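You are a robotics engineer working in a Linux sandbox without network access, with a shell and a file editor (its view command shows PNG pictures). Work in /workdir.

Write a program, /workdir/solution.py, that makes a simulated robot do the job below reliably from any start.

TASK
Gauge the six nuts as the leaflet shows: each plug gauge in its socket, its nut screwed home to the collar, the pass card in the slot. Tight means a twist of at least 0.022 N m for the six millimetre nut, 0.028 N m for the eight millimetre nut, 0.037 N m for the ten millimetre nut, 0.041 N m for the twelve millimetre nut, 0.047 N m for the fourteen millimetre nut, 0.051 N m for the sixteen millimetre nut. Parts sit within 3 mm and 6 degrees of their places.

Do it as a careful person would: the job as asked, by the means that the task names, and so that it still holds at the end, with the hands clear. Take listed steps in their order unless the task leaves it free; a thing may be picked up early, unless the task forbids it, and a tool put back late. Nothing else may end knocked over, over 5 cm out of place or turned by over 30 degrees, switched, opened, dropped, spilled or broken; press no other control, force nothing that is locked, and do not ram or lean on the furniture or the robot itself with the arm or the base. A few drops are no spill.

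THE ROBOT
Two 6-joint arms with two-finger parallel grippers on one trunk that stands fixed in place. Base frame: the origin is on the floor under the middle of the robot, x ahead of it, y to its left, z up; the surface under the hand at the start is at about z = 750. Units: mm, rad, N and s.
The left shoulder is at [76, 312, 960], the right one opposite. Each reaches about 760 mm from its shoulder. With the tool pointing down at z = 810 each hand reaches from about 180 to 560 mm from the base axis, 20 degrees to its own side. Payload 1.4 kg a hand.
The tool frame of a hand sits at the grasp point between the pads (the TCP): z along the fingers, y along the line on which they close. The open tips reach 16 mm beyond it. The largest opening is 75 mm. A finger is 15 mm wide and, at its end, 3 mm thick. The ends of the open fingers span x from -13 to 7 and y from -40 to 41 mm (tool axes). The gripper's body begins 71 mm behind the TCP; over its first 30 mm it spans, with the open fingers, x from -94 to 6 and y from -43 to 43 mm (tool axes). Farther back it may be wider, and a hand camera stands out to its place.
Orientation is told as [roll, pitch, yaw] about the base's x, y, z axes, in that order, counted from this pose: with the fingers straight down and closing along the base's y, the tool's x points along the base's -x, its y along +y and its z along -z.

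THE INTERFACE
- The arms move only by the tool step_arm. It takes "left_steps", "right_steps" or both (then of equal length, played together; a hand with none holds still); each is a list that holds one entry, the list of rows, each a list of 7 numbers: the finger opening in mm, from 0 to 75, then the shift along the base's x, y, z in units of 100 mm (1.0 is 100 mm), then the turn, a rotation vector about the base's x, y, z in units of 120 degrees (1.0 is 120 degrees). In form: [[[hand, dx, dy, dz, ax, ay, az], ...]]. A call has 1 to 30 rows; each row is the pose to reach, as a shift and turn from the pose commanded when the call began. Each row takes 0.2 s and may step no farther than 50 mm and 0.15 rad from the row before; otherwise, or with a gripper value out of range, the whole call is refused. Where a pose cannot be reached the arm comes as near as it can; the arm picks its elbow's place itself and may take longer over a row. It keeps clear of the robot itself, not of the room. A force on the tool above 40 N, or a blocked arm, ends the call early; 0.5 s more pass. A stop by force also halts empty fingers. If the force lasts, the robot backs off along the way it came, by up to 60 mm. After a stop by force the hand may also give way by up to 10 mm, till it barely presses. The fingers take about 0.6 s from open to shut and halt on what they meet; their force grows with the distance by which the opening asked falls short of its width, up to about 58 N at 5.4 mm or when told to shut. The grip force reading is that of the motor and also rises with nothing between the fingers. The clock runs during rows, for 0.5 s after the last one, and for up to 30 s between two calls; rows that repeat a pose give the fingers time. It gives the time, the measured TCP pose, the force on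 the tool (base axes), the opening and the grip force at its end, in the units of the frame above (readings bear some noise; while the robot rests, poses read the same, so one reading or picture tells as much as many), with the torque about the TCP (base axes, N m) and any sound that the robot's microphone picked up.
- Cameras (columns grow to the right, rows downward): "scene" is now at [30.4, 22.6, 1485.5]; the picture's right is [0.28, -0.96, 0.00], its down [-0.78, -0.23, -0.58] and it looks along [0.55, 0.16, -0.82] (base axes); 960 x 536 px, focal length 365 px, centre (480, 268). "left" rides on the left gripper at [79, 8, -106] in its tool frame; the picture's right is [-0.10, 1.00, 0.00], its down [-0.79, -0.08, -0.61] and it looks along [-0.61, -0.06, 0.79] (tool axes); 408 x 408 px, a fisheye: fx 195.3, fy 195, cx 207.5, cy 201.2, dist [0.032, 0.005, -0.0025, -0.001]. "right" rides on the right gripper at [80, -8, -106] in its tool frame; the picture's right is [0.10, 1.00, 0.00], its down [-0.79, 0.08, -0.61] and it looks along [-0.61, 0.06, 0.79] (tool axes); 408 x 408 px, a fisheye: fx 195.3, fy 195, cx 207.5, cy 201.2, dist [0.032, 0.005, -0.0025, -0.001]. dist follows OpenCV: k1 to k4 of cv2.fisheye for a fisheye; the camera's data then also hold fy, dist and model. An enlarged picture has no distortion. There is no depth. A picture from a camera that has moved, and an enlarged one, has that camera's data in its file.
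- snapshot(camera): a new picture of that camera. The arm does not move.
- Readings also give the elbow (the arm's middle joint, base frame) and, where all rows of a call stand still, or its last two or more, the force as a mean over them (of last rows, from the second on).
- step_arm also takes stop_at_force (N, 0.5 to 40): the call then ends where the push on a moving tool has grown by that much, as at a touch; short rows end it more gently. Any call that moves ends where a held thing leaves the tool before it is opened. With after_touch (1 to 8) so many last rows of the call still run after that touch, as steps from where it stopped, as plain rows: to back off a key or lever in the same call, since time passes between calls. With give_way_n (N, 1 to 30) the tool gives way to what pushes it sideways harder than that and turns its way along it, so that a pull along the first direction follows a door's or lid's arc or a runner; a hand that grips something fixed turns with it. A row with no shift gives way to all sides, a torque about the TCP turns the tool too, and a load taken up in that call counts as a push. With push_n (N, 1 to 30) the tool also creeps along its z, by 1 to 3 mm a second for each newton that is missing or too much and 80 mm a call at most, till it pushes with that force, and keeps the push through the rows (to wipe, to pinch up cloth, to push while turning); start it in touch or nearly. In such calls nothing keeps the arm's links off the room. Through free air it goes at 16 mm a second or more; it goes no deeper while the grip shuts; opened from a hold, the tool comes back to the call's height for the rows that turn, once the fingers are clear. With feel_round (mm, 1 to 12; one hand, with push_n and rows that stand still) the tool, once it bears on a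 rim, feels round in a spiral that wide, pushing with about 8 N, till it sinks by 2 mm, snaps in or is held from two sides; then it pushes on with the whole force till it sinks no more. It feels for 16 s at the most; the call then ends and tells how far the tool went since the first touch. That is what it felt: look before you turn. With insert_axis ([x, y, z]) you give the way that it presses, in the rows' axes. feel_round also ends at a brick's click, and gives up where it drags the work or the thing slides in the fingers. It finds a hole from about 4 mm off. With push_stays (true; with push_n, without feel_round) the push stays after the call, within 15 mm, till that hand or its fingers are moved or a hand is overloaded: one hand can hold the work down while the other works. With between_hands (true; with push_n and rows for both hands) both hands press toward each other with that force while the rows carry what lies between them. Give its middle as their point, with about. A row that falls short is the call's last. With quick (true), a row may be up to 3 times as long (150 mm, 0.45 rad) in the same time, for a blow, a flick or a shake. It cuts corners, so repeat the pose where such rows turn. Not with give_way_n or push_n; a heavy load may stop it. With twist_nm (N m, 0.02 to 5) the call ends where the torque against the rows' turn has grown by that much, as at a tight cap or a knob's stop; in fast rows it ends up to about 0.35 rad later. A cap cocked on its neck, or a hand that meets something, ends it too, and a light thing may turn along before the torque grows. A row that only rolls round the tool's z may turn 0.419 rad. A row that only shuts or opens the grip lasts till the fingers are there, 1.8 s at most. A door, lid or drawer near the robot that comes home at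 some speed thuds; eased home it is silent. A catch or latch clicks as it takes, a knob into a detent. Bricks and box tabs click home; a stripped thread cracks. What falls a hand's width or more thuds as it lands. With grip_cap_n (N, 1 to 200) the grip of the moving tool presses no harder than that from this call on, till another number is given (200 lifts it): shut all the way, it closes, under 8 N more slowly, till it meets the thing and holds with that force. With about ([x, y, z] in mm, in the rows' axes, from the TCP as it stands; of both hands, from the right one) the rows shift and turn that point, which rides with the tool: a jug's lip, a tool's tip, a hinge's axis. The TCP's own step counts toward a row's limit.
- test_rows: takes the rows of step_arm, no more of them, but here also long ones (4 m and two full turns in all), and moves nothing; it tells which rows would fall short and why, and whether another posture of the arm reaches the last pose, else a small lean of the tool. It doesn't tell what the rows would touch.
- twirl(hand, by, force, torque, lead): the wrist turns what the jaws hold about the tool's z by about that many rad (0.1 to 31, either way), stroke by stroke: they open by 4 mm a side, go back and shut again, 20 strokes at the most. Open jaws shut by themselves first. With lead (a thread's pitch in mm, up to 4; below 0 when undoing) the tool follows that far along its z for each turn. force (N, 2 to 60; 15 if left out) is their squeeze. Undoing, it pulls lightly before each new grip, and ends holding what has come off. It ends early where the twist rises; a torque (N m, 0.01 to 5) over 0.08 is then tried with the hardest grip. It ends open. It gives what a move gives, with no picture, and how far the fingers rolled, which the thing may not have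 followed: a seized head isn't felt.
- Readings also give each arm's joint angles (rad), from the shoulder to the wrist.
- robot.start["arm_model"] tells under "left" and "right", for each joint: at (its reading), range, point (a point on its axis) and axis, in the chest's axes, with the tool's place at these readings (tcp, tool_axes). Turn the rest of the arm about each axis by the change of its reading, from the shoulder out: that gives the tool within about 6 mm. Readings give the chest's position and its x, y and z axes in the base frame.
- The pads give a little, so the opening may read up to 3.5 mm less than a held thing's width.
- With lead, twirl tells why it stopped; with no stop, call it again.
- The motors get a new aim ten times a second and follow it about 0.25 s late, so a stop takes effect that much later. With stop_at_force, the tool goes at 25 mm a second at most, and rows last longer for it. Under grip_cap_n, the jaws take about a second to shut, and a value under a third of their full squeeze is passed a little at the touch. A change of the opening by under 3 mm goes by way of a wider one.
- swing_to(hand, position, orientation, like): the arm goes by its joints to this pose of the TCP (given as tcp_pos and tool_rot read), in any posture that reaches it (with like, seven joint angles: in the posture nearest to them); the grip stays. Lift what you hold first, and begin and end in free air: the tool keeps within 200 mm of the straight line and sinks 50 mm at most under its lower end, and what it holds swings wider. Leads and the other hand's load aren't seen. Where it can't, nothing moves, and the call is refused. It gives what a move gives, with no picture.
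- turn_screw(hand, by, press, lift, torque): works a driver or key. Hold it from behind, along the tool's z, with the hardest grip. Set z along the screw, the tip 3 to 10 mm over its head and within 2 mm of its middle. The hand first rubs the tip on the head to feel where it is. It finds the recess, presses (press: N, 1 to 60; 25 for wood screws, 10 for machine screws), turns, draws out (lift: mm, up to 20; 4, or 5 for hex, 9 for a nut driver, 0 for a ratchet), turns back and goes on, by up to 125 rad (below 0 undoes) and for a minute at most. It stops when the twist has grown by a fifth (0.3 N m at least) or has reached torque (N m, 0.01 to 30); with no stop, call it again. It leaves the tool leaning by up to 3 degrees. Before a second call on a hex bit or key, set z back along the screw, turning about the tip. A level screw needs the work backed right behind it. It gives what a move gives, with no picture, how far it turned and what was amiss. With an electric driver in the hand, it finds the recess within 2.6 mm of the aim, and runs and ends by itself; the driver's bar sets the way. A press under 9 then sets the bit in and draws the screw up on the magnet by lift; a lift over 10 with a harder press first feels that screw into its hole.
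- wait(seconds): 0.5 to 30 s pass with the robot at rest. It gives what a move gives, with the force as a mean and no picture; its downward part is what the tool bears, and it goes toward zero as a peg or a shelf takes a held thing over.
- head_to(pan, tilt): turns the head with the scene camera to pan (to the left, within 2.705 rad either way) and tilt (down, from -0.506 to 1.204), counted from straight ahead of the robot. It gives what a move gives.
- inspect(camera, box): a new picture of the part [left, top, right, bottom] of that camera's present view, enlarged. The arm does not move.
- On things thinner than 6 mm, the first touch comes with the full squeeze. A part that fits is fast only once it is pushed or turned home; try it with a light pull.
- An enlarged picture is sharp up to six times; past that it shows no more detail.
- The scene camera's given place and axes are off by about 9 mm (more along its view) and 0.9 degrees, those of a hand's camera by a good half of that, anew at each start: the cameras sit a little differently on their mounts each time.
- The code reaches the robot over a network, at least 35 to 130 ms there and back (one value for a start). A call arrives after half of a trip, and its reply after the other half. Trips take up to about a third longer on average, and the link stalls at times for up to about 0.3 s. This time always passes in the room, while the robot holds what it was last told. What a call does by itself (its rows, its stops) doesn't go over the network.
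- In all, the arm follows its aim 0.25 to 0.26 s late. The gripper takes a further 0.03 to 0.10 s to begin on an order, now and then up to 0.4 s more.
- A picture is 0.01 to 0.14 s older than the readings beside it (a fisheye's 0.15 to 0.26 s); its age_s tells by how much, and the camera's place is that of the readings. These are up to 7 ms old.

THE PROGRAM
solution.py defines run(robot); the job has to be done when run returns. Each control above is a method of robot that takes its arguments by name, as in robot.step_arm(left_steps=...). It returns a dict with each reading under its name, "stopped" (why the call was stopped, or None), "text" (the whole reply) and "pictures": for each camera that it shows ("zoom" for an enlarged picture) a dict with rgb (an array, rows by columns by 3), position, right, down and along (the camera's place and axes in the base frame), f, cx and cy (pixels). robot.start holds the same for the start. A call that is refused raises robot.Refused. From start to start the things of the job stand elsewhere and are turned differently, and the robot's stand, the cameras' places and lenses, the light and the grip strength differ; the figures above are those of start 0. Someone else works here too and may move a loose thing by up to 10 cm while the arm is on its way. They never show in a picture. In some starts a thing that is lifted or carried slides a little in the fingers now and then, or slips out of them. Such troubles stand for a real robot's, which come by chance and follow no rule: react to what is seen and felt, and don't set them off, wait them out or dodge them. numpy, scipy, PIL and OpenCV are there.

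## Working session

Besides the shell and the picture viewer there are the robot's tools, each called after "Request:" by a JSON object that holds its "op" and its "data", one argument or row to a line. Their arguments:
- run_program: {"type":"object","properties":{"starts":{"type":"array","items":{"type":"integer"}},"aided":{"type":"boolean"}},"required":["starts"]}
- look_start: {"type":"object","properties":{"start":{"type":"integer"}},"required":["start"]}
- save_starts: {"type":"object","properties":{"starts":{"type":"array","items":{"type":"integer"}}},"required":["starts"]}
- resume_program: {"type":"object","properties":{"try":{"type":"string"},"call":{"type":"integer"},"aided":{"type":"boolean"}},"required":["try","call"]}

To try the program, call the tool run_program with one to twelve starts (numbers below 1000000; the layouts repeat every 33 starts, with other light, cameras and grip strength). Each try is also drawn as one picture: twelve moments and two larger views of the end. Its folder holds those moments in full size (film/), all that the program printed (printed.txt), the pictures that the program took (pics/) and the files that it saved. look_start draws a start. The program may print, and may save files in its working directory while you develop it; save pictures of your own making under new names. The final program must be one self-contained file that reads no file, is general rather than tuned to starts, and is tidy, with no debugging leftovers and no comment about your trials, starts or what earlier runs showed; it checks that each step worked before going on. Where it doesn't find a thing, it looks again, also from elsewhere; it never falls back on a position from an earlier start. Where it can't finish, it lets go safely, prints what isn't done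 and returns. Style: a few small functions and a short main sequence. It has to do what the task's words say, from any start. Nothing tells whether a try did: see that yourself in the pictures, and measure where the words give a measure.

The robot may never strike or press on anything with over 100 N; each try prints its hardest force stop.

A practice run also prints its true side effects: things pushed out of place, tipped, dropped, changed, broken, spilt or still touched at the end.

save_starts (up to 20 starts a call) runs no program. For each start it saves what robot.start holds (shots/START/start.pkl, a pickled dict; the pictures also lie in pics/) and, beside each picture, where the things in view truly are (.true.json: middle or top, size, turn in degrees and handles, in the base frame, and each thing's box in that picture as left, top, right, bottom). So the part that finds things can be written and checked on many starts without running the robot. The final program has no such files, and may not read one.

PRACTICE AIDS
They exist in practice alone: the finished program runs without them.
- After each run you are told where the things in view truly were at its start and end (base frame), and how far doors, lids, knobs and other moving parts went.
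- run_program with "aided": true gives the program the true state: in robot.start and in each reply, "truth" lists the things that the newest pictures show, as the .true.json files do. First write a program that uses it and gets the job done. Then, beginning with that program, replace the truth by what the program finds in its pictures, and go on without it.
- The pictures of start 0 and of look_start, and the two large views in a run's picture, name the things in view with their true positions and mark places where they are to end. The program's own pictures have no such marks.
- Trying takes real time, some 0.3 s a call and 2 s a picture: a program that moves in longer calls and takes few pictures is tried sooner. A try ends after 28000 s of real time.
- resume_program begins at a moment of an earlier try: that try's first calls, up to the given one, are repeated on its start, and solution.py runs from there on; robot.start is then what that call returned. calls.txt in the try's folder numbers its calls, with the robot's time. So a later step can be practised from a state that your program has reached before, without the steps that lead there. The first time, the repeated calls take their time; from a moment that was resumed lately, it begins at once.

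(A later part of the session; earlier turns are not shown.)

```bash
cd /workdir/dev; ls; wc -l p*.py; cat p1_geom.py p2_models.py
```

```text
__pycache__
arm0.py
build.sh
core.py
dev.py
dims.pkl
dims.py
dims2.py
ed.py
fing0.py
fing1.py
fix0.py
fix6.pkl
fix6.py
fric0.py
fric1.py
g.pkl
hooks.py
kin0.py
kin1.py
kin2.py
mont.py
ortho0.py
p1_geom.py
p2_models.py
p3_vision.py
p4_survey.py
p5_arm.py
p6_plan.py
p7_work.py
p8_nuts.py
p9_main.py
pack.py
t_cal.py
t_card.py
t_lay.py
t_mc.py
t_pic.py
t_plan.py
t_rest.py
t_sur.py
t_wide.py
tools.py
util.py
vis0.py
vm.py
   69 p1_geom.py
  139 p2_models.py
  150 p3_vision.py
  209 p4_survey.py
  205 p5_arm.py
  107 p6_plan.py
  229 p7_work.py
  124 p8_nuts.py
  102 p9_main.py
   14 pack.py
 1348 total
from itertools import product

import cv2
import numpy as np
from numpy.linalg import inv, norm
from scipy.spatial import ConvexHull
from scipy.spatial.transform import Rotation

DEG = np.pi / 180
RANDOM = np.random.default_rng(0)


# ---------------------------------------------------------------- poses (4 x 4, mm)

def pose(shift=(0, 0, 0), turn=(0, 0, 0)):
    T = np.eye(4)
    T[:3, :3] = cv2.Rodrigues(np.array(turn, float))[0]
    T[:3, 3] = shift
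    return T


def nudge(x):
    return pose(x[:3], x[3:6])


def as_vector(T):
    return np.r_[T[:3, 3], Rotation.from_matrix(T[:3, :3]).as_rotvec()]


def apart(a, b, lever=100):
    """The distance between two poses, with their turn counted at the end of a lever."""
    return norm(as_vector(inv(a) @ b) * np.repeat((1, lever), 3))


def apply(T, points):
    return np.asarray(points) @ T[:3, :3].T + T[:3, 3]


def unit(v):
    return v / np.maximum(norm(v, axis=-1, keepdims=True), 1e-9)


def up(height):
    return pose((0, 0, height))


def spin(angle):
    return pose(turn=(0, 0, angle))


def heading_of(T):
    return np.arctan2(T[1, 0], T[0, 0])


def wrap(angle, period=2 * np.pi):
    return (angle + period / 2) % period - period / 2


def solve(misfit, start, spread, tolerance, rounds=3):
    """Robust least squares; the unknowns are expected within `spread` of zero."""
    x = np.array(start, float)
    for _ in range(rounds):
        r = misfit(x)
        J = np.stack([(misfit(x + 1e-4 * e) - r) / 1e-4 for e in np.eye(len(x))], 1)
        weighted = J.T / (1 + (r / tolerance) ** 2)
        x -= np.linalg.solve(weighted @ J + np.diag(spread ** -2.0), weighted @ r + x / spread ** 2)
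    return x


# ---------------------------------------------------------------- shapes of the things

TABLE = 750.0
SIZES = (6, 8, 10, 12, 14, 16)
PITCH = dict(zip(SIZES, (1.0, 1.25, 1.5, 1.75, 2.0, 2.0)))
NUT_FLATS = dict(zip(SIZES, (10, 13, 17, 19, 22, 24)))
SOCKETS = dict(zip(SIZES, [(u, v) for v in (-22, 38) for u in (-80, -25, 30)]))
SLOT = (82.2, 8)
HOLES = dict(zip(SIZES, ((28, 80), (28, -30), (28, 25), (-28, 80), (-28, -30), (-28, 25))))
CARD_HOLE = (0, -82)
FIXTURE_TOP, SOCKET_FLOOR, HOLDER_TOP, HOLE_FLOOR, TRAY_FLOOR = 32.0, 7.0, 26.0, 6.0, 3.0
HEX_LENGTH, COLLAR_TOP = 60.0, 68.0


class Body:
    """Edges (point, direction, radius of rounding) to look for, and convex solids that hide and block."""
    pivot = 0  # the height about which it tilts

    def __init__(self, name, edges, solids, width=0, ways=6, skin=.15, size=0):
        self.name, self.size, self.edges = name, size, np.vstack(edges)
        self.pose = self.origin = None
        self.skin = skin  # edges that lie no deeper than this in its own solids are in sight
        self.width, self.ways = width, ways  # across the faces to grip, and how many such faces there are
        self.planes = [np.unique(ConvexHull(s).equations.round(4), axis=0) for s in solids]
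        self.corners = np.vstack(solids)
        self.length = self.corners[:, 2].max()

    def outline(self, eye):
        point, along, radius = self.edges[:, :3], self.edges[:, 3:6], self.edges[:, 6:]
        bulge = radius * unit(np.cross(along, apply(inv(self.pose), eye) - point))
        sharp = bulge[:, 2] > -2.5  # the underside of a rounded rim fades into its shadow
        return (point + bulge)[sharp], along[sharp]


def ngon(radius, z, count=12, at=(0, 0)):
    angle = np.arange(count) * 2 * np.pi / count
    return np.c_[at[0] + radius * np.cos(angle), at[1] + radius * np.sin(angle), np.full(count, z)]


def hexagon(flats, z, at=(0, 0)):
    return ngon(flats / 3 ** .5, z, 6, at)


def rectangle(width, length, z, at=(0, 0)):
    return np.array([(at[0] + u * width / 2, at[1] + v * length / 2, z)
                     for u, v in ((-1, -1), (1, -1), (1, 1), (-1, 1))])


def lines(starts, ends, count, trim=.15, radius=0):
    starts, ends = np.array(starts, float), np.array(ends, float)
    share = np.linspace(trim, 1 - trim, count)[:, None, None]
    points = (starts + share * (ends - starts)).reshape(-1, 3)
    return np.c_[points, np.tile(unit(ends - starts), (count, 1)), np.full(len(points), radius)]


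def loop(corners, count, trim=.15, radius=0):
    return lines(corners, np.roll(corners, -1, 0), count, trim, radius)


def circle(radius, z, count=20, at=(0, 0)):
    points = ngon(radius, z, count, at)
    return np.c_[points, unit(np.cross((0, 0, 1), points - (*at, z))), np.zeros(count)]


def barrel(radius, low, high, count):
    return np.vstack([lines([(0, 0, low)], [(0, 0, high)], count, .2, r) for r in (radius, -radius)])


def prism(base, height):
    return np.vstack([base, base + (0, 0, height)])


def make_fixture():
    z = FIXTURE_TOP
    edges = [loop(rectangle(219.2, 129.2, z), 30, .03), loop(rectangle(38, 7.5, z, SLOT), 4, .25)]
    for size, (u, v) in SOCKETS.items():
        edges += [loop(hexagon(size + 8.45, z, (u, v)), 3, .25), loop(rectangle(30, 13, z, (u, v - 23.9)), 5)]
    return Body("fixture", edges, [prism(rectangle(220, 130, 0), z)])


def make_holder():
    z = HOLDER_TOP
    edges = [loop(rectangle(109.4, 219.4, z), 40, .03)]
    edges += [circle((size + 5) / 3 ** .5 + 1.5, z, 16, at) for size, at in HOLES.items()]
    return Body("holder", edges, [prism(rectangle(110, 220, 0), z)])


def make_tray():
    rim = 7.5
    arcs = [centre + np.roll(ngon(13, 0, 16), 8 - 4 * k, 0)[:5] for k, centre in enumerate(rectangle(106.4, 166.4, 9.6))]
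    edges = [lines(arc[:-1], arc[1:], 2, .25, rim) for arc in arcs]
    edges.append(lines([arc[-1] for arc in arcs], [arc[0] for arc in arcs[1:] + arcs[:1]], 40, .02, rim))
    rings = np.array([rectangle(width, width + 60, z) for width, z in ((104, 3), (124, 16), (145, 16), (145, 3))])
    walls = [rings[:, [k - 1, k]].reshape(-1, 3) for k in range(4)]
    return Body("tray", edges, [prism(rectangle(120, 180, 0), TRAY_FLOOR), *walls], skin=20)


def gauge_length(size):
    return COLLAR_TOP + 2 + 5 * PITCH[size]


def make_gauge(size):
    flats, top = size + 5, gauge_length(size)
    hexed, collar, wide, thread = HEX_LENGTH, COLLAR_TOP, size / 2 + 1.7, size / 2 - .23
    tip = .48 * PITCH[size]
    edges = [lines(hexagon(flats, 0), hexagon(flats, hexed), 14, .05), loop(hexagon(flats, .5), 4, .25),
             barrel(wide, hexed, collar, 5), barrel(thread, collar, top - tip, 4),
             circle(wide, hexed), circle(wide, collar), circle(thread - tip, top)]
    solids = [prism(hexagon(flats, 0), hexed), prism(ngon(wide, hexed), collar - hexed),
              np.vstack([ngon(thread, collar), ngon(thread, top - tip), ngon(thread - tip, top)])]
    return Body(f"M{size} gauge", edges, solids, flats, size=size)


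def make_nut(size):
    flats, length = NUT_FLATS[size], 3 * size
    cut = .06 * flats
    face = flats / 2 - .23
    edges = [lines(hexagon(flats, cut), hexagon(flats, length - cut), 12, .08),
             circle(face, 0, 30), circle(face, length, 30), circle(size * .51, length, 24)]
    solid = np.vstack([ngon(face, 0), hexagon(flats, cut), hexagon(flats, length - cut), ngon(face, length)])
    return Body(f"M{size} nut", edges, [solid], flats, size=size)


def make_card():
    foot, top = rectangle(34, 4, 0), rectangle(34, 4, 62)
    return Body("pass card", [lines(foot, top, 14, .05), loop(foot, 8), loop(top, 8)], [np.vstack([foot, top])], 4, 2)


def make_finger(side):
    """One finger in the tool's frame, with the hand shut."""
    flip = (1, side, 1)
    starts = np.array([(-2.8, .1, 17.6), (-17, 0, 2.8), (5.9, 3.7, 10), (6.2, 7.5, -11.9), (5, .2, 16.2)]) * flip
    ends = np.array([(-17, 0, 2.8), (-52.8, 2.4, -37.2), (6.2, 7.5, -11.9), (6.8, 25.2, -55.7), (5, 3, 17.4)]) * flip
    edges = [lines([a], [b], count, .1) for a, b, count in zip(starts, ends, (5, 14, 10, 12, 4))]
    tip, waist, root = (np.array([(x, y, z) for x in (back, 6.5) for y in (0, thick)]) * flip
                        for back, thick, z in ((-1, 3, 16), (-29, 7.5, -12), (-83, 31, -71)))
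    return Body("finger", edges, [np.vstack([tip, waist]), np.vstack([waist, root])], skin=20)
```

```bash
cd /workdir/dev; cat p3_vision.py p4_survey.py
```

```text
# ---------------------------------------------------------------- fitting shapes to pictures

class View:
    """One undistorted picture. Its `pose` is where the camera is believed to be."""

    def __init__(self, picture):
        self.pose = pose(picture["position"])
        axes = np.array([picture["right"], picture["down"], picture["along"]]).T
        self.pose[:3, :3] = Rotation.from_matrix(axes).as_matrix()
        self.focal, self.centre = picture["f"], np.array([picture["cx"], picture["cy"]]) - .5
        self.image = cv2.GaussianBlur(np.float32(picture["rgb"]), (0, 0), .7)
        self.size = np.array(self.image.shape[1::-1])

    def project(self, points):
        return points[..., :2] / np.maximum(points[..., 2:], 1) * self.focal + self.centre

    def pixels(self, points):
        return self.project(apply(inv(self.pose), points))

    def colours(self, pixels):
        pixels = np.float32(pixels)
        return cv2.remap(self.image, pixels[..., 0], pixels[..., 1], cv2.INTER_LINEAR, borderMode=cv2.BORDER_REPLICATE)

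    def inside(self, pixels, margin=3):
        return ((pixels > margin) & (pixels < self.size - 1 - margin)).all(-1)

    def nearest_edges(self, pixels, normals, reach):
        """How far along each normal the likeliest edge lies, and its contrast."""
        steps = np.arange(-reach - 2, reach + 2.1, .5)
        rays = pixels[:, None] + steps[:, None] * normals[:, None]
        profile = sum(self.colours(rays + k * normals[:, None, ::-1] * (-1, 1)) for k in (-1.2, 0, 1.2)) / 3
        slope, steps = norm(profile[:, 4:] - profile[:, :-4], axis=2) / 2, steps[3:-3]
        before, here, after = slope[:, :-2], slope[:, 1:-1], slope[:, 2:]
        merit = (here >= before) * (here > after) * here / (here + 15) * np.exp(-.85 * (steps / reach) ** 2)
        best = np.arange(len(pixels)), merit.argmax(1)
        between = .25 * (before - after)[best] / np.minimum((before + after - 2 * here)[best], -1e-6)
        found = merit[best] > 0
        return np.where(found, steps[best[1]] + between, 0), found * here[best]

    def edge_maps(self, blur):
        """For eight directions, how near each pixel is to an edge that faces that way."""
        gx, gy = (cv2.Sobel(self.image, cv2.CV_32F, *order) / 8 for order in ((1, 0), (0, 1)))
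        xx, xy, yy = (gx * gx).sum(2), (gx * gy).sum(2), (gy * gy).sum(2)
        disc = cv2.getStructuringElement(cv2.MORPH_ELLIPSE, (2 * int(blur) + 1,) * 2)
        maps = []
        for c, s in np.float32([(np.cos(a), np.sin(a)) for a in np.arange(8) * np.pi / 8]):
            power = xx * c * c + 2 * xy * c * s + yy * s * s
            strength = (power / (xx + yy + 1e-3)) ** 4 * power / (power + 25)
            maps.append(cv2.GaussianBlur(cv2.dilate(strength, disc), (0, 0), blur))
        return np.array(maps) - np.mean(maps, 0)


def hidden(points, eye, body, margin):
    """Which sight lines pass through the body, grown by the margin."""
    to_body = inv(body.pose)
    points, eye = apply(to_body, points), apply(to_body, eye)
    blocked = np.zeros(len(points), bool)
    for planes in body.planes:
        start = points @ planes[:, :3].T + planes[:, 3] - margin
        rate = (eye - points) @ planes[:, :3].T + 1e-9
        enter = np.where(rate < 0, -start / rate, 0).max(1).clip(0)
        blocked |= enter < np.where(rate > 0, -start / rate, 1).min(1).clip(None, 1)
    return blocked


def visible_edges(view, body, others, margin=0):
    """Pairs of neighbouring points on the body's edges in sight, in the body's frame."""
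    eye = view.pose[:3, 3]
    local, along = body.outline(eye)
    points = apply(body.pose, local)
    keep = view.inside(view.pixels(points), 3 - margin) & (apply(inv(view.pose), points)[:, 2] > 30)
    keep[keep] = ~hidden(points[keep], eye, body, -body.skin)
    for other in others:
        if other is not body and other.pose is not None:
            keep[keep] = ~hidden(points[keep], eye, other, -.3 if other.name in ("holder", "tray", "fixture") else 1)
    return local[keep], local[keep] + .1 * along[keep]


def match_edges(view, body, others, reach):
    """The body's edge points in sight, with the pixel, normal and weight of the edge found for each."""
    local, ahead = visible_edges(view, body, others)
    if not len(local):
        return local, np.zeros((0, 2)), np.zeros((0, 2)), np.zeros(0)
    pixels = view.pixels(apply(body.pose, local))
    normals = unit(view.pixels(apply(body.pose, ahead)) - pixels)[:, ::-1] * (1, -1)
    offset, contrast = view.nearest_edges(pixels, normals, reach)
    return local, pixels + offset[:, None] * normals, normals, (contrast > 2) * contrast / (contrast + 8)


def align(views, loose, others, camera=None, reaches=(10, 6, 4, 2.5, 2)):
    """Move the camera (within the spread `camera`) and the bodies in `loose` ({body: spread, or None
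    to hold it}) till their edges lie on those in the views, which were all taken from one place."""
    spreads = {key: np.array(s, float) for key, s in [("camera", camera), *loose.items()] if s is not None}
    free = {key: np.flatnonzero(s) for key, s in spreads.items()}
    origin = {"camera": views[0].pose, **{body: body.pose for body in loose}}
    spread = np.concatenate([spreads[key][free[key]] for key in free])
    turned = {view: inv(view.pose) @ views[0].pose for view in views}

    def poses(x):
        moved, used = dict(origin), 0
        for key, index in free.items():
            step = np.zeros(6)
            step[index], used = x[used:used + len(index)], used + len(index)
            pivot = getattr(key, "pivot", 0)
            moved[key] = origin[key] @ up(pivot) @ nudge(step) @ up(-pivot)
        return moved

    def misfit(x):
        moved = poses(x)
        to_camera = inv(moved["camera"])
        return np.concatenate([weight * ((view.project(apply(turned[view] @ to_camera @ moved[body], local)) - found)
                                         * normals).sum(1) for view, body, (local, found, normals, weight) in matches])

    x = np.zeros(len(spread))
    for reach in reaches:
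        matches = [(view, body, match_edges(view, body, others, reach)) for view in views for body in loose]
        x = solve(misfit, x, spread, reach / 4)
        moved = poses(x)
        for view in views:
            view.pose = moved["camera"] @ inv(turned[view])
        for body in loose:
            body.pose = moved[body]


def agreement(views, body, others):
    """The share of the body's edge points in sight that lie on an edge, and their number."""
    hits = []
    for view in views:
        local, found, _, weight = match_edges(view, body, others, 3)
        hits += list((norm(view.pixels(apply(body.pose, local)) - found, axis=1) < 1.2) & (weight > 0))
    return sum(hits) / max(len(hits), 1), len(hits)


def search(view, bodies, others, centre, spread, blurs=(8, 5, 3, 2)):
    """The rigid move of the bodies, about the frame `centre`, that lays most of their edges on the view's."""
    pairs = [[apply(inv(centre) @ body.pose, p) for p in visible_edges(view, body, others, 40)] for body in bodies]
    points, ahead = (np.vstack(p) for p in zip(*pairs))
    chosen = RANDOM.permutation(len(points))[:200]
    to_camera, moves = inv(view.pose) @ centre, np.zeros((1, 6))
    for blur, scale, count in zip(blurs, (1, .3, .12, .05), (4000, 2000, 1500, 1000)):
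        moves = moves[RANDOM.integers(len(moves), size=count)] + RANDOM.normal(size=(count, 6)) * spread * scale
        turns = (to_camera[:3, :3] @ Rotation.from_rotvec(moves[:, 3:]).as_matrix()).transpose(0, 2, 1)
        a, b = (view.project(p[chosen] @ turns + apply(to_camera, moves[:, None, :3])) for p in (points, ahead))
        facing = np.round(np.arctan2(a[..., 0] - b[..., 0], b[..., 1] - a[..., 1]) * 8 / np.pi).astype(int) % 8
        column, row = np.clip(np.round(a), 0, view.size - 1).astype(int).transpose(2, 0, 1)
        score = (view.edge_maps(blur)[facing, row, column] * view.inside(a, 0)).sum(1)
        moves = moves[np.argsort(-score)[:30]]
    return centre @ nudge(moves[0]) @ inv(centre)


# ---------------------------------------------------------------- finding the things from the head

class Trouble(Exception):
    """A step did not work."""


ON_TABLE = (5, 5, 0, 0, 0, .05)
IN_HOLE = (.7, .7, 0, .012, .012, .05)
ON_STUD = (.15, .15, 1, 0, 0, .1)
BENCH_GREEN = (35, 110, 90)
LOOKS = {"fixture": ((220, 130), (140, 140, 140), FIXTURE_TOP),
         "holder": ((110, 220), (215, 160, 100), HOLDER_TOP),
         "tray": ((146, 206), (235, 230, 220), 12)}


def top_view(view, height, step=4):
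    """The bench as seen from straight above, with the x and y of each pixel."""
    grid = np.stack(np.meshgrid(np.arange(130., 830, step), np.arange(-750., 550, step), indexing="ij"), -1)
    points = np.dstack([grid, np.full(grid.shape[:2], TABLE + height)])
    pixels = view.pixels(points)
    return np.where(view.inside(pixels)[..., None], view.colours(pixels), np.float32(BENCH_GREEN)), grid


def likely_places(view, name, step=4):
    """Poses at which a slab of the thing's size and colour stands out from the bench, best first."""
    (width, length), colour, height = LOOKS[name]
    image, grid = top_view(view, height, step)
    half = 36
    offsets = np.stack(np.meshgrid(*[np.arange(-half, half + 1.) * step] * 2, indexing="ij"), -1)
    green = image[..., 1] - np.maximum(image[..., 0], image[..., 2] * .9)
    bench = cv2.GaussianBlur(np.float32(green > .08 * image[..., 1]), (0, 0), 1)
    tint = unit(image + 1) - unit(np.float32(colour))
    alike = np.exp(-(tint ** 2).sum(2) / .03) * np.minimum(image.mean(2) / np.mean(colour) * 1.6, 1) * (1 - bench)
    scores = []
    for angle in np.arange(0, 180, 5) * DEG:
        outside = (np.abs(offsets @ spin(angle)[:2, :2]) - (width / 2, length / 2)).max(2)
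        slab, border = np.float32(outside < 0), np.float32((outside > 0) & (outside < 20))
        scores.append(cv2.filter2D(np.float32(alike), -1, slab / slab.sum() - .7 * border / border.sum()))
    score, angles, places = np.max(scores, 0), np.argmax(scores, 0) * 5 * DEG, []
    for _ in range(4):
        best = np.unravel_index(score.argmax(), score.shape)
        places.append(pose((*grid[best], TABLE), (0, 0, angles[best])))
        score[norm(grid - grid[best], axis=2) < 100] = -1
    return places


class Bench:
    """What stands where. The head camera's view of the bench sets the frame for everything."""

    def __init__(self, robot):
        self.robot, self.correction = robot, np.eye(4)
        self.fixture, self.holder, self.tray, self.card = make_fixture(), make_holder(), make_tray(), make_card()
        self.gauges = {size: make_gauge(size) for size in SIZES}
        self.nuts = {size: make_nut(size) for size in SIZES}
        self.holes = {self.card: CARD_HOLE, **{self.gauges[size]: HOLES[size] for size in SIZES}}
        self.sockets = {self.card: SLOT, **{self.gauges[size]: SOCKETS[size] for size in SIZES}}
        self.in_holder, self.on_tray = list(self.holes), list(self.nuts.values())
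        self.things = [self.fixture, self.holder, self.tray, self.card, *self.gauges.values(), *self.on_tray]
        self.fitted, self.wide = [], None

    def group(self, base):
        """The base and the parts that stand still on it."""
        return [base, *{self.holder: self.in_holder, self.tray: self.on_tray}.get(base, ())]

    def base_of(self, part):
        return self.holder if part in self.in_holder else self.tray if part in self.on_tray else self.fixture

    def play(self, part):
        return IN_HOLE if part in self.in_holder else ON_STUD if part in self.fitted else ON_TABLE

    def take(self, part):
        (self.in_holder if part in self.holes else self.on_tray).remove(part)

    def hole(self, part):
        return self.holder.pose @ pose((*self.holes[part], HOLE_FLOOR))

    def socket(self, part):
        return self.fixture.pose @ pose((*self.sockets[part], SOCKET_FLOOR))

    def view(self, reply, name):
        view = View(reply["pictures"][name])
        view.pose = self.correction @ view.pose
        return view

    def look(self):
        self.wide = self.view(self.robot.snapshot(camera="scene"), "scene")

    def close_up(self, points):
        pixels = self.wide.pixels(points)
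        low, high = (np.clip(p, 0, self.wide.size) for p in (pixels.min(0) - 6, pixels.max(0) + 6))
        if (high - low).min() < 5:
            raise Trouble("a thing lies outside the head camera's view")
        return self.view(self.robot.inspect(camera="scene", box=[*map(float, low), *map(float, high)]), "zoom")

    def put(self, base, place):
        base.pose = place
        if base is self.holder:
            for part in self.in_holder:
                part.pose = self.hole(part)

    def find(self, base):
        """Find the fixture, the holder or the tray. Returns a close view of it."""
        width, length = LOOKS[base.name][0]
        for place in likely_places(self.wide, base.name):
            view = self.close_up(apply(place, prism(rectangle(width, length, 0), 70)))
            trials = []
            for way_round in (place, place @ spin(np.pi)):
                self.put(base, way_round)
                group = [base, *self.in_holder] if base is self.holder else [base]
                self.put(base, search(view, group, self.things, base.pose, (5, 5, 5, 0, 0, .05), (6, 4, 3, 2)) @ base.pose)
                align([view], {base: (3, 3, 10, .02, .02, .03)}, self.things)
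                self.put(base, base.pose)
                trials.append((np.mean([agreement([view], body, self.things)[0] for body in group[:1] + group]), base.pose))
            quality, found = max(trials, key=lambda trial: trial[0])
            if quality > .5:
                eye, top = view.pose[:3, 3], found[:3, 3]
                on_table = eye + (top - eye) * (TABLE - eye[2]) / (top[2] - eye[2])
                self.put(base, pose(on_table, (0, 0, heading_of(found))))
                return view
        base.pose = None
        raise Trouble(f"the {base.name} was not found")

    def survey(self):
        """Find everything, and level the head camera by the things that stand on the bench."""
        self.look()
        bases = (self.fixture, self.holder, self.tray)
        views = [self.find(base) for base in bases]
        before = views[0].pose
        align(views, dict.fromkeys(bases, (20, 20, 0, 0, 0, .03)), self.things, (9, 9, 9, .015, .015, .015), (12, 8, 5, 3, 2))
        self.correction = views[0].pose @ inv(before) @ self.correction
        self.find_parts(*views[1:])

    def review(self):
        """Find the loose things again, and any part that has dropped."""
        self.look()
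        views = [self.find(base) for base in (self.holder, self.tray)]
        align(views, dict.fromkeys((self.holder, self.tray), ON_TABLE), self.things)
        for part in self.holes:
            if part.pose is None and not self.stands_at(part, self.socket(part), self.fitted):
                self.stands_at(part, self.hole(part), self.in_holder)
        for size, nut in self.nuts.items():
            if nut.pose is None and nut not in self.on_tray:
                gauge = self.gauges[size]
                if not self.stands_at(nut, gauge.pose @ up(gauge.length - PITCH[size]), self.fitted):
                    self.on_tray.append(nut)
        self.find_parts(*views)

    def stands_at(self, part, place, group):
        """If the part is seen there, at whatever angle, it joins the group."""
        view, trials = self.close_up(apply(place, prism(rectangle(90, 90, 0), 90))), []
        for angle in np.arange(4 if part.ways == 6 else 1) * 15 * DEG:
            part.pose = place @ spin(angle)
            align([view], {part: (1, 1, .5, .03, .03, .15)}, self.things, reaches=(5, 3, 2))
            trials.append((agreement([view], part, self.things)[0], part.pose))
        quality, found = max(trials, key=lambda trial: trial[0])
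        part.pose = found if quality > .6 else None
        group += [part] * int(quality > .6)
        return quality > .6

    def find_parts(self, holder_view, tray_view):
        self.put(self.holder, self.holder.pose)
        if self.in_holder:
            align([holder_view], dict.fromkeys(self.in_holder, IN_HOLE), self.things, reaches=(4, 2.5, 2))
        trials = self.standing_nuts(tray_view)
        if not self.sort_nuts(trials):
            for corner in rectangle(170, 210, 0):
                trials += self.standing_nuts(self.close_up(apply(self.tray.pose, corner + prism(rectangle(190, 230, 0), 50))))
            self.sort_nuts(trials)

    def standing_nuts(self, view):
        """Fit each loose nut to each dark bore over the tray or the bench."""
        eye, grey, trials = view.pose[:3, 3], view.image.mean(2), []
        dark = np.uint8(grey < .42 * cv2.dilate(grey, np.ones((25, 25))))
        _, _, boxes, centres = cv2.connectedComponentsWithStats(cv2.morphologyEx(dark, cv2.MORPH_OPEN, np.ones((3, 3))))
        others = [thing for thing in self.things if thing not in self.on_tray]
        for (_, _, width, _, _), centre in zip(boxes[1:], centres[1:]):
            ray = view.pose[:3, :3] @ (*((centre - view.centre) / view.focal), 1)
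            for nut, floor in product(self.on_tray, (TRAY_FLOOR, 0)):
                depth = (TABLE + floor + nut.length - eye[2]) / ray[2]
                foot = eye + ray * depth - (0, 0, nut.length)
                on_tray = (np.abs(apply(inv(self.tray.pose), foot)[:2]) < (70, 100)).all()
                if .6 < width * depth / view.focal / nut.size < 1.5 and on_tray == (floor > 0):
                    for angle in np.arange(4) * 15 * DEG:
                        nut.pose = pose(foot, (0, 0, angle))
                        align([view], {nut: (1.5, 1.5, 0, 0, 0, .2)}, others, reaches=(4, 2.5, 2))
                        quality, count = agreement([view], nut, others)
                        trials.append((quality * min(count / 60, 1), nut, nut.pose, view))
        return trials

    def sort_nuts(self, trials):
        """Give each loose nut the place that it fits best. Returns whether all have one."""
        found = {}
        for quality, nut, place, view in sorted(trials, key=lambda trial: -trial[0]):
            top = self.wide.pixels(apply(place, (0, 0, nut.length)))
            if quality > .45 and nut not in found and all(norm(top - other[1]) > 2.5 for other in found.values()):
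                found[nut] = place, top, view
        for nut in self.on_tray:
            nut.pose = found[nut][0] if nut in found else None
        for nut, (_, _, view) in found.items():
            align([view], {nut: (1, 1, 0, 0, 0, .1)}, self.things, reaches=(3, 2, 2))
        return len(found) == len(self.on_tray)

    def obstacles(self, *apart_from):
        """The things in the way, with a wall to the right of the tray, where boxes stand."""
        wall = Body("wall", [np.zeros((0, 7))], [prism(rectangle(600, 200, 0), 240)])
        wall.pose = pose((600, apply(self.tray.pose, self.tray.corners)[:, 1].min() - 140, TABLE))
        return [thing for thing in self.things if thing not in apart_from] + [wall]
```

```bash
cd /workdir/dev; cat p5_arm.py p6_plan.py
```

```text
# ---------------------------------------------------------------- the arms

DOWN = np.diag([-1., 1, -1, 1])
LOWEST = np.array([-2.5, -1.536, .5, -1.536, -1.536, -2.059])
HIGHEST = np.array([2.5, 2.059, 3.054, 1.536, 1.536, 2.059])
USUAL = np.array([0, .5, 1.6, .4, 0, 0])
WRIST = np.array([-44, 0, -166.3])
BENCH_CENTRE = pose((450, 0, 820))
BASE_PLAY = .12 * DEG
GRIP = np.array([1., 0, 7])


def hand_pose(point, heading, lean):
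    """The fingers point down, and lean out towards the heading."""
    return pose(point, (0, 0, heading)) @ pose(turn=(0, -lean, 0)) @ DOWN


def tool_of(side, joints):
    yaw, shoulder, elbow, pitch, sway, roll = joints
    return (pose((60, 300 * side, 960), (0, 0, yaw)) @ pose((20, 0, 0), (0, shoulder, 0))
            @ pose((0, 0, 264), (0, elbow - np.pi / 2, 0)) @ pose((245, 0, 60), (0, pitch - np.pi / 2, 0))
            @ pose((0, 0, -74), (sway, 0, 0)) @ spin(roll) @ DOWN @ pose(-WRIST))


def joints_of(side, tool):
    x, y, z = apply(tool, WRIST) - (60, 300 * side, 960)
    yaw = np.arctan2(y, x)
    R = spin(-yaw) @ tool @ DOWN
    pitch, sway, roll = np.arctan2(R[0, 2], R[2, 2]), -np.arcsin(R[1, 2]), np.arctan2(R[1, 0], R[1, 1])
    out, rise = np.hypot(x, y) - 20 + 74 * np.sin(pitch), z + 74 * np.cos(pitch)
    span, upper, fore = np.hypot(out, rise), 264, 252.24
    shoulder = np.arctan2(out, rise) - np.arccos(np.clip((upper ** 2 + span ** 2 - fore ** 2) / (2 * upper * span), -1, 1))
    elbow = np.pi + np.arctan2(60, 245) - np.arccos(np.clip((upper ** 2 + fore ** 2 - span ** 2) / (2 * upper * fore), -1, 1))
    return np.array([yaw, shoulder, elbow, pitch + np.pi - shoulder - elbow, sway, roll])


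def between(start, end):
    """Poses after the start, up to the end, that gather speed and lose it gently."""
    shift, swing = end[:3, 3] - start[:3, 3], as_vector(end @ inv(start))[3:]
    size = max(norm(shift) / 22, norm(swing) / .085)
    count = int(size + min(size, 1.5)) + 1
    return [pose(start[:3, 3] + shift * share, swing * share) @ pose(-start[:3, 3]) @ start
            for share in .5 - .5 * np.cos(np.pi * np.arange(1, count + 1) / count)]


class Arm:
    """An arm that learns from its camera how far the hand truly is from where the motors read it."""

    def __init__(self, robot, name):
        self.robot, self.name, self.side = robot, name, 1 if name == "left" else -1
        self.fingers = [make_finger(1), make_finger(-1)]
        self.mount, self.opening, self.held, self.in_hand = np.eye(4), 75, None, None
        self.errors = np.zeros(21)  # joint zeros, joint gains, the base's pose, the tool's shift
        self.doubt = np.diag(np.r_[.012, .012, .02, [.04] * 3, [.01] * 6, [9] * 3, .004, .004, .01, [2] * 3] ** 2)
        self.play, self.travel, self.joints, self.parked = 0, 0, None, True
        self.take(robot.start)
        self.aim, self.goal, self.trim = self.read, self.tool, np.zeros(6)
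        self.lens = View(robot.start["pictures"][name])
        self.camera = inv(self.read) @ self.lens.pose

    def take(self, reply):
        self.reply, self.gap = reply, reply[f"{self.name}_finger_gap"]
        self.force = np.array(reply[f"{self.name}_wrist_force"])
        turn = Rotation.from_euler("xyz", reply[f"{self.name}_tool_rot"]).as_rotvec()
        self.read = pose(reply[f"{self.name}_tcp_pos"], turn) @ DOWN
        self.pass_through(joints_of(self.side, self.read))
        self.update()

    def pass_through(self, joints):
        if self.joints is not None:
            self.play = np.clip(self.play - (joints - self.joints)[0], -BASE_PLAY, BASE_PLAY)
            self.travel += norm((joints - self.joints) * (500, 500, 400, 250, 200, 100))
        self.joints = joints

    def update(self):
        self.tool = self.true_tool(self.errors)
        for finger, side in zip(self.fingers, (1, -1)):
            finger.pose = self.tool @ pose((0, side * self.gap / 2, 0))
        if self.held:
            self.held.pose = self.tool @ self.in_hand

    def true_tool(self, errors):
        joints = self.joints + errors[:6] + errors[6:12] * (self.joints - USUAL) + np.eye(6)[0] * self.play
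        return BENCH_CENTRE @ nudge(errors[12:18]) @ inv(BENCH_CENTRE) @ tool_of(self.side, joints) @ pose(errors[18:])

    def joints_for(self, tool):
        """The readings at which the tool will truly be there."""
        errors = self.errors
        tool = BENCH_CENTRE @ inv(BENCH_CENTRE @ nudge(errors[12:18])) @ tool @ pose(-errors[18:])
        return USUAL + (joints_of(self.side, tool) - errors[:6] - USUAL) / (1 + errors[6:12])

    def learn(self, seen, limit):
        """Kalman update of the errors by a seen pose of the tool, unless it is too unlikely."""
        self.doubt[12:18, 12:18] += np.diag([.06] * 3 + [1.2e-4] * 3) ** 2 * (self.travel + 10)
        noise, prior, self.travel = np.diag([.2] * 3 + [.002] * 3) ** 2, self.errors, 0
        for _ in range(3):
            misfit = [as_vector(inv(seen) @ self.true_tool(self.errors + step)) for step in np.eye(22, 21) * 1e-4]
            J = (np.array(misfit[:-1]) - misfit[-1]).T / 1e-4
            expected = J @ self.doubt @ J.T + noise
            if misfit[-1] @ inv(expected + 30 * noise) @ misfit[-1] > limit ** 2:
                return False
            gain = self.doubt @ J.T @ inv(expected)
            self.errors = prior - gain @ (misfit[-1] + J @ (prior - self.errors))
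        self.doubt -= gain @ J @ self.doubt
        self.update()
        return True

    def rest(self):
        """Wait till the arm has stopped swaying."""
        for _ in range(8):
            before = self.read
            self.take(self.robot.wait(seconds=.5))
            if apart(before, self.read, 130) < .5:
                break

    def view(self, point, half):
        """An enlarged picture from the hand's camera, of so many pixels each side of the point."""
        ray = apply(inv(self.tool @ self.mount @ self.camera), point)
        angle = np.arctan2(norm(ray[:2]), ray[2])
        middle = unit(ray[:2]) * angle * (1 + .032 * angle ** 2) * self.lens.focal + self.lens.centre
        middle = np.clip(middle, half, self.lens.size - half)
        reply = self.robot.inspect(camera=self.name, box=[*map(float, middle - half), *map(float, middle + half)])
        view = View(reply["pictures"]["zoom"])
        view.on_hand = self.mount @ inv(self.read) @ view.pose
        view.pose = self.tool @ view.on_hand
        return view

    def calibrate(self):
        """Find how the camera sits on the hand from the half open fingers."""
        for opening, turn in ((50, 0), (58, .4), (44, -.4)):
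            self.go(self.tool @ spin(turn), opening=opening)
            self.rest()
            view = self.view(apply(self.tool, (-10, 0, -15)), 70)
            view.image = 255 * (view.image / 255) ** .6
            move = search(view, self.fingers, [], view.pose, (3, 3, 8, .005, .005, .005), (12, 6, 3, 2))
            view.pose = inv(move) @ view.pose
            align([view], dict.fromkeys(self.fingers), [], (3, 3, 7, .004, .004, .004))
            if min(agreement([view], finger, [])[0] for finger in self.fingers) > .7:
                self.mount = inv(self.tool) @ view.pose @ inv(view.on_hand) @ self.mount
                return
        raise Trouble(f"the {self.name} camera does not show its fingers")

    def row(self, aim, opening):
        return [float(opening), *(aim - self.aim)[:3, 3] / 100, *as_vector(aim @ inv(self.aim))[3:] / (120 * DEG)]

    def can_follow(self, path):
        rows = [self.row(tool_of(self.side, self.joints_for(tool)), self.opening) for tool in path]
        return "short" not in self.robot.test_rows(**{f"{self.name}_steps": [rows]})["text"]

    def follow(self, path, opening=None, **options):
        """Move the tool through these true poses, one a row."""
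        openings = np.broadcast_to(self.opening if opening is None else opening, len(path))
        targets = np.array([self.joints_for(tool) for tool in path])
        play, yaw = self.play, self.joints[0] + self.play
        for target in targets:
            play, yaw = np.clip(play - 3 * (target[0] - yaw), -BASE_PLAY, BASE_PLAY), target[0]
            target[0] -= play
        for first in range(0, len(path), 30):
            aims = [tool_of(self.side, target + self.trim) for target in targets[first:first + 30]]
            rows = [self.row(aim, width) for aim, width in zip(aims, openings[first:])]
            reply = self.robot.step_arm(**{f"{self.name}_steps": [rows]}, **options)
            for target in targets[first:first + 30]:
                if abs(target[0] - targets[-1, 0]) > .01:
                    self.pass_through(target)
            self.take(reply)
            self.aim, self.goal, self.opening = aims[-1], path[-1], rows[-1][0]
            if reply["stopped"] or "out of reach" in reply["text"]:
                self.aim, self.trim = self.read, np.zeros(6)
                raise Trouble(f"the {self.name} arm fell short ({reply['stopped'] or 'out of reach'})")

    def go(self, *goals, opening=None):
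        path = [self.tool]
        for goal in goals:
            path += between(path[-1], goal)
        self.follow(path[1:] + path[-1:], opening)

    def grip(self, opening, force=20):
        self.take(self.robot.step_arm(**{f"{self.name}_steps": [[[opening] + [0] * 6] * 3]}, grip_cap_n=force))
        self.opening = opening

    def hold(self, part):
        """The jaws have centred the part between them and turned its faces to theirs."""
        self.held, self.in_hand = part, inv(self.tool) @ part.pose
        self.in_hand = pose(turn=np.cross(self.in_hand[:3, 1], (0, 1, 0))) @ self.in_hand
        self.in_hand[1, 3] = 0
        part.pivot = apply(inv(self.in_hand), GRIP)[2]

    def loaded(self):
        return self.gap > self.held.width - 2

    def check_load(self):
        if self.held and not self.loaded():
            raise Trouble(f"the {self.held.name} has slipped out")

    def steer(self, goal, share=.8):
        """Offset the next commands by a share of what the soft joints miss the goal by."""
        self.trim = np.clip(self.trim + share * (self.joints_for(goal) - self.joints), -.028, .028)

    def settle(self, goal, within):
        """Go there and correct for sag and friction."""
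        for _ in range(7):
            self.go(goal)
            if apart(goal, self.tool, 60) < within:
                break
            self.steer(goal)
# ---------------------------------------------------------------- choosing grips

CRUISE = TABLE + 145


def cloud(corners, step=7):
    """Points all over a convex solid."""
    hull = ConvexHull(corners)
    points = [a + (b - a) * u + (c - a) * v for a, b, c in np.array(corners, float)[hull.simplices]
              for n in [int(max(norm(b - a), norm(c - a), norm(c - b)) / step) + 1]
              for u in np.arange(n + 1) / n for v in np.arange(n + 1) / n if u + v < 1.001]
    return np.array(points)[np.unique(np.round(np.array(points) / (.7 * step)), axis=0, return_index=True)[1]]


def block(low, high):
    return np.array([(x, y, z) for x in (low[0], high[0]) for y in (low[1], high[1]) for z in (low[2], high[2])])


FINGER_CLOUD = np.vstack([make_finger(1).corners, cloud(make_finger(1).corners[:8], 4), cloud(make_finger(1).corners[8:], 9)])
PALM_CLOUD = cloud(block((-94, -55, -150), (12, 55, -71)), 14)
CAMERA_CLOUD = cloud(block((-16, -16, -28), (16, 16, 2)))


def hand_cloud(arm, opening):
    finger = FINGER_CLOUD + (0, opening / 2, 0)
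    return np.vstack([finger, finger * (1, -1, 1), PALM_CLOUD, apply(arm.camera, CAMERA_CLOUD)])


def distance(points, body):
    local = apply(inv(body.pose), points)
    local = local[((local > body.corners.min(0) - 25) & (local < body.corners.max(0) + 25)).all(1)]
    return min((local @ planes[:, :3].T + planes[:, 3]).max(1).min(initial=25) for planes in body.planes)


def clearance(arm, tool, opening, things):
    points = apply(tool, hand_cloud(arm, opening))
    return min(points[:, 2].min() - TABLE, *(distance(points, thing) for thing in things if thing.pose is not None))


def reach_margin(arm, tool):
    joints = arm.joints_for(tool)
    return min((joints - LOWEST).min(), (HIGHEST - joints).min())


def grip_on(height, lean, turn=0):
    """The tool's pose in the frame of an upright part, holding it at that height."""
    return hand_pose((0, 0, height), turn, lean) @ pose(-GRIP)


# two grips on opposite halves of the card, leaning so far that the hands stay apart
GIVING, TAKING = (pose((-aside, 0, 0)) @ grip_on(height, 53 * DEG) for aside, height in ((13, 41), (11, 53)))


def ways_round(place, ways):
    return [place @ spin(2 * np.pi * k / ways) for k in range(ways)]


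def bearing(arm, place):
    """How far the place's heading is from pointing away from the arm's shoulder."""
    return wrap(heading_of(place) - np.arctan2(place[1, 3] - 300 * arm.side, place[0, 3] - 60))


def ease(arm, part, grip, places, things, sweep=(0,)):
    """The best of these poses of the part to have the hand at, with a merit in mm of room."""
    merits = []
    for place in places:
        tools = [place @ spin(angle) @ grip for angle in sweep]
        merit = 70 * min(reach_margin(arm, at) for tool in tools for at in (tool, up(40) @ tool))
        if merit > 0:
            merit = min(merit, 12, *(clearance(arm, tool, open_width(part, len(sweep) > 1), things) for tool in tools))
        merits.append(merit - 1.5 * abs(bearing(arm, place)))
    return max(merits), places[np.argmax(merits)]


def aloft(arm, tool):
    """A pose within reach above this one, at which the hand and its load pass over everything."""
    load = apply(arm.in_hand, arm.held.corners) if arm.held else FINGER_CLOUD
    outward = apply(spin(arm.joints_for(tool)[0]), (0, -1, 0))
    for lean in np.arange(0, .8, .05):
        raised = pose(tool[:3, 3], lean * outward) @ pose(-tool[:3, 3]) @ tool
        raised = up(CRUISE - apply(raised, load)[:, 2].min()) @ raised
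        if reach_margin(arm, raised) > .08:
            break
    return raised


def open_width(part, turning=False):
    return part.width * 1.16 + 11 if turning else part.width + 10


def grip_options(arms, bench, part, heights, targets, sweep=(0,), mate=None):
    """Best first: the arm, the grip, and which way round to take the part and to put it down."""
    things = bench.obstacles(part, mate)
    sources, options = ways_round(part.pose, part.ways), []
    # the card keeps its face to the front
    pairings = [([a], [b]) for a, b in zip(sources, targets)] if part is bench.card else [(sources, targets)]
    leans = np.arange(-20 if part is bench.card else 20, 70, 4) * DEG
    for arm, lean, height, (starts, ends) in product(arms, leans, heights, pairings):
        grip = grip_on(height, lean)
        taking, source = ease(arm, part, grip, starts, things)
        if taking > -5:
            putting, target = ease(arm, part, grip, ends, things, sweep)
            merit = min(taking, putting) + .1 * (taking + putting) - 3 * abs(lean - .4) - .1 * abs(height - heights[0])
            options.append((merit, arm, grip, source, target))
    return [option[1:] for option in sorted(options, key=lambda option: -option[0]) if option[0] > -3]
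```

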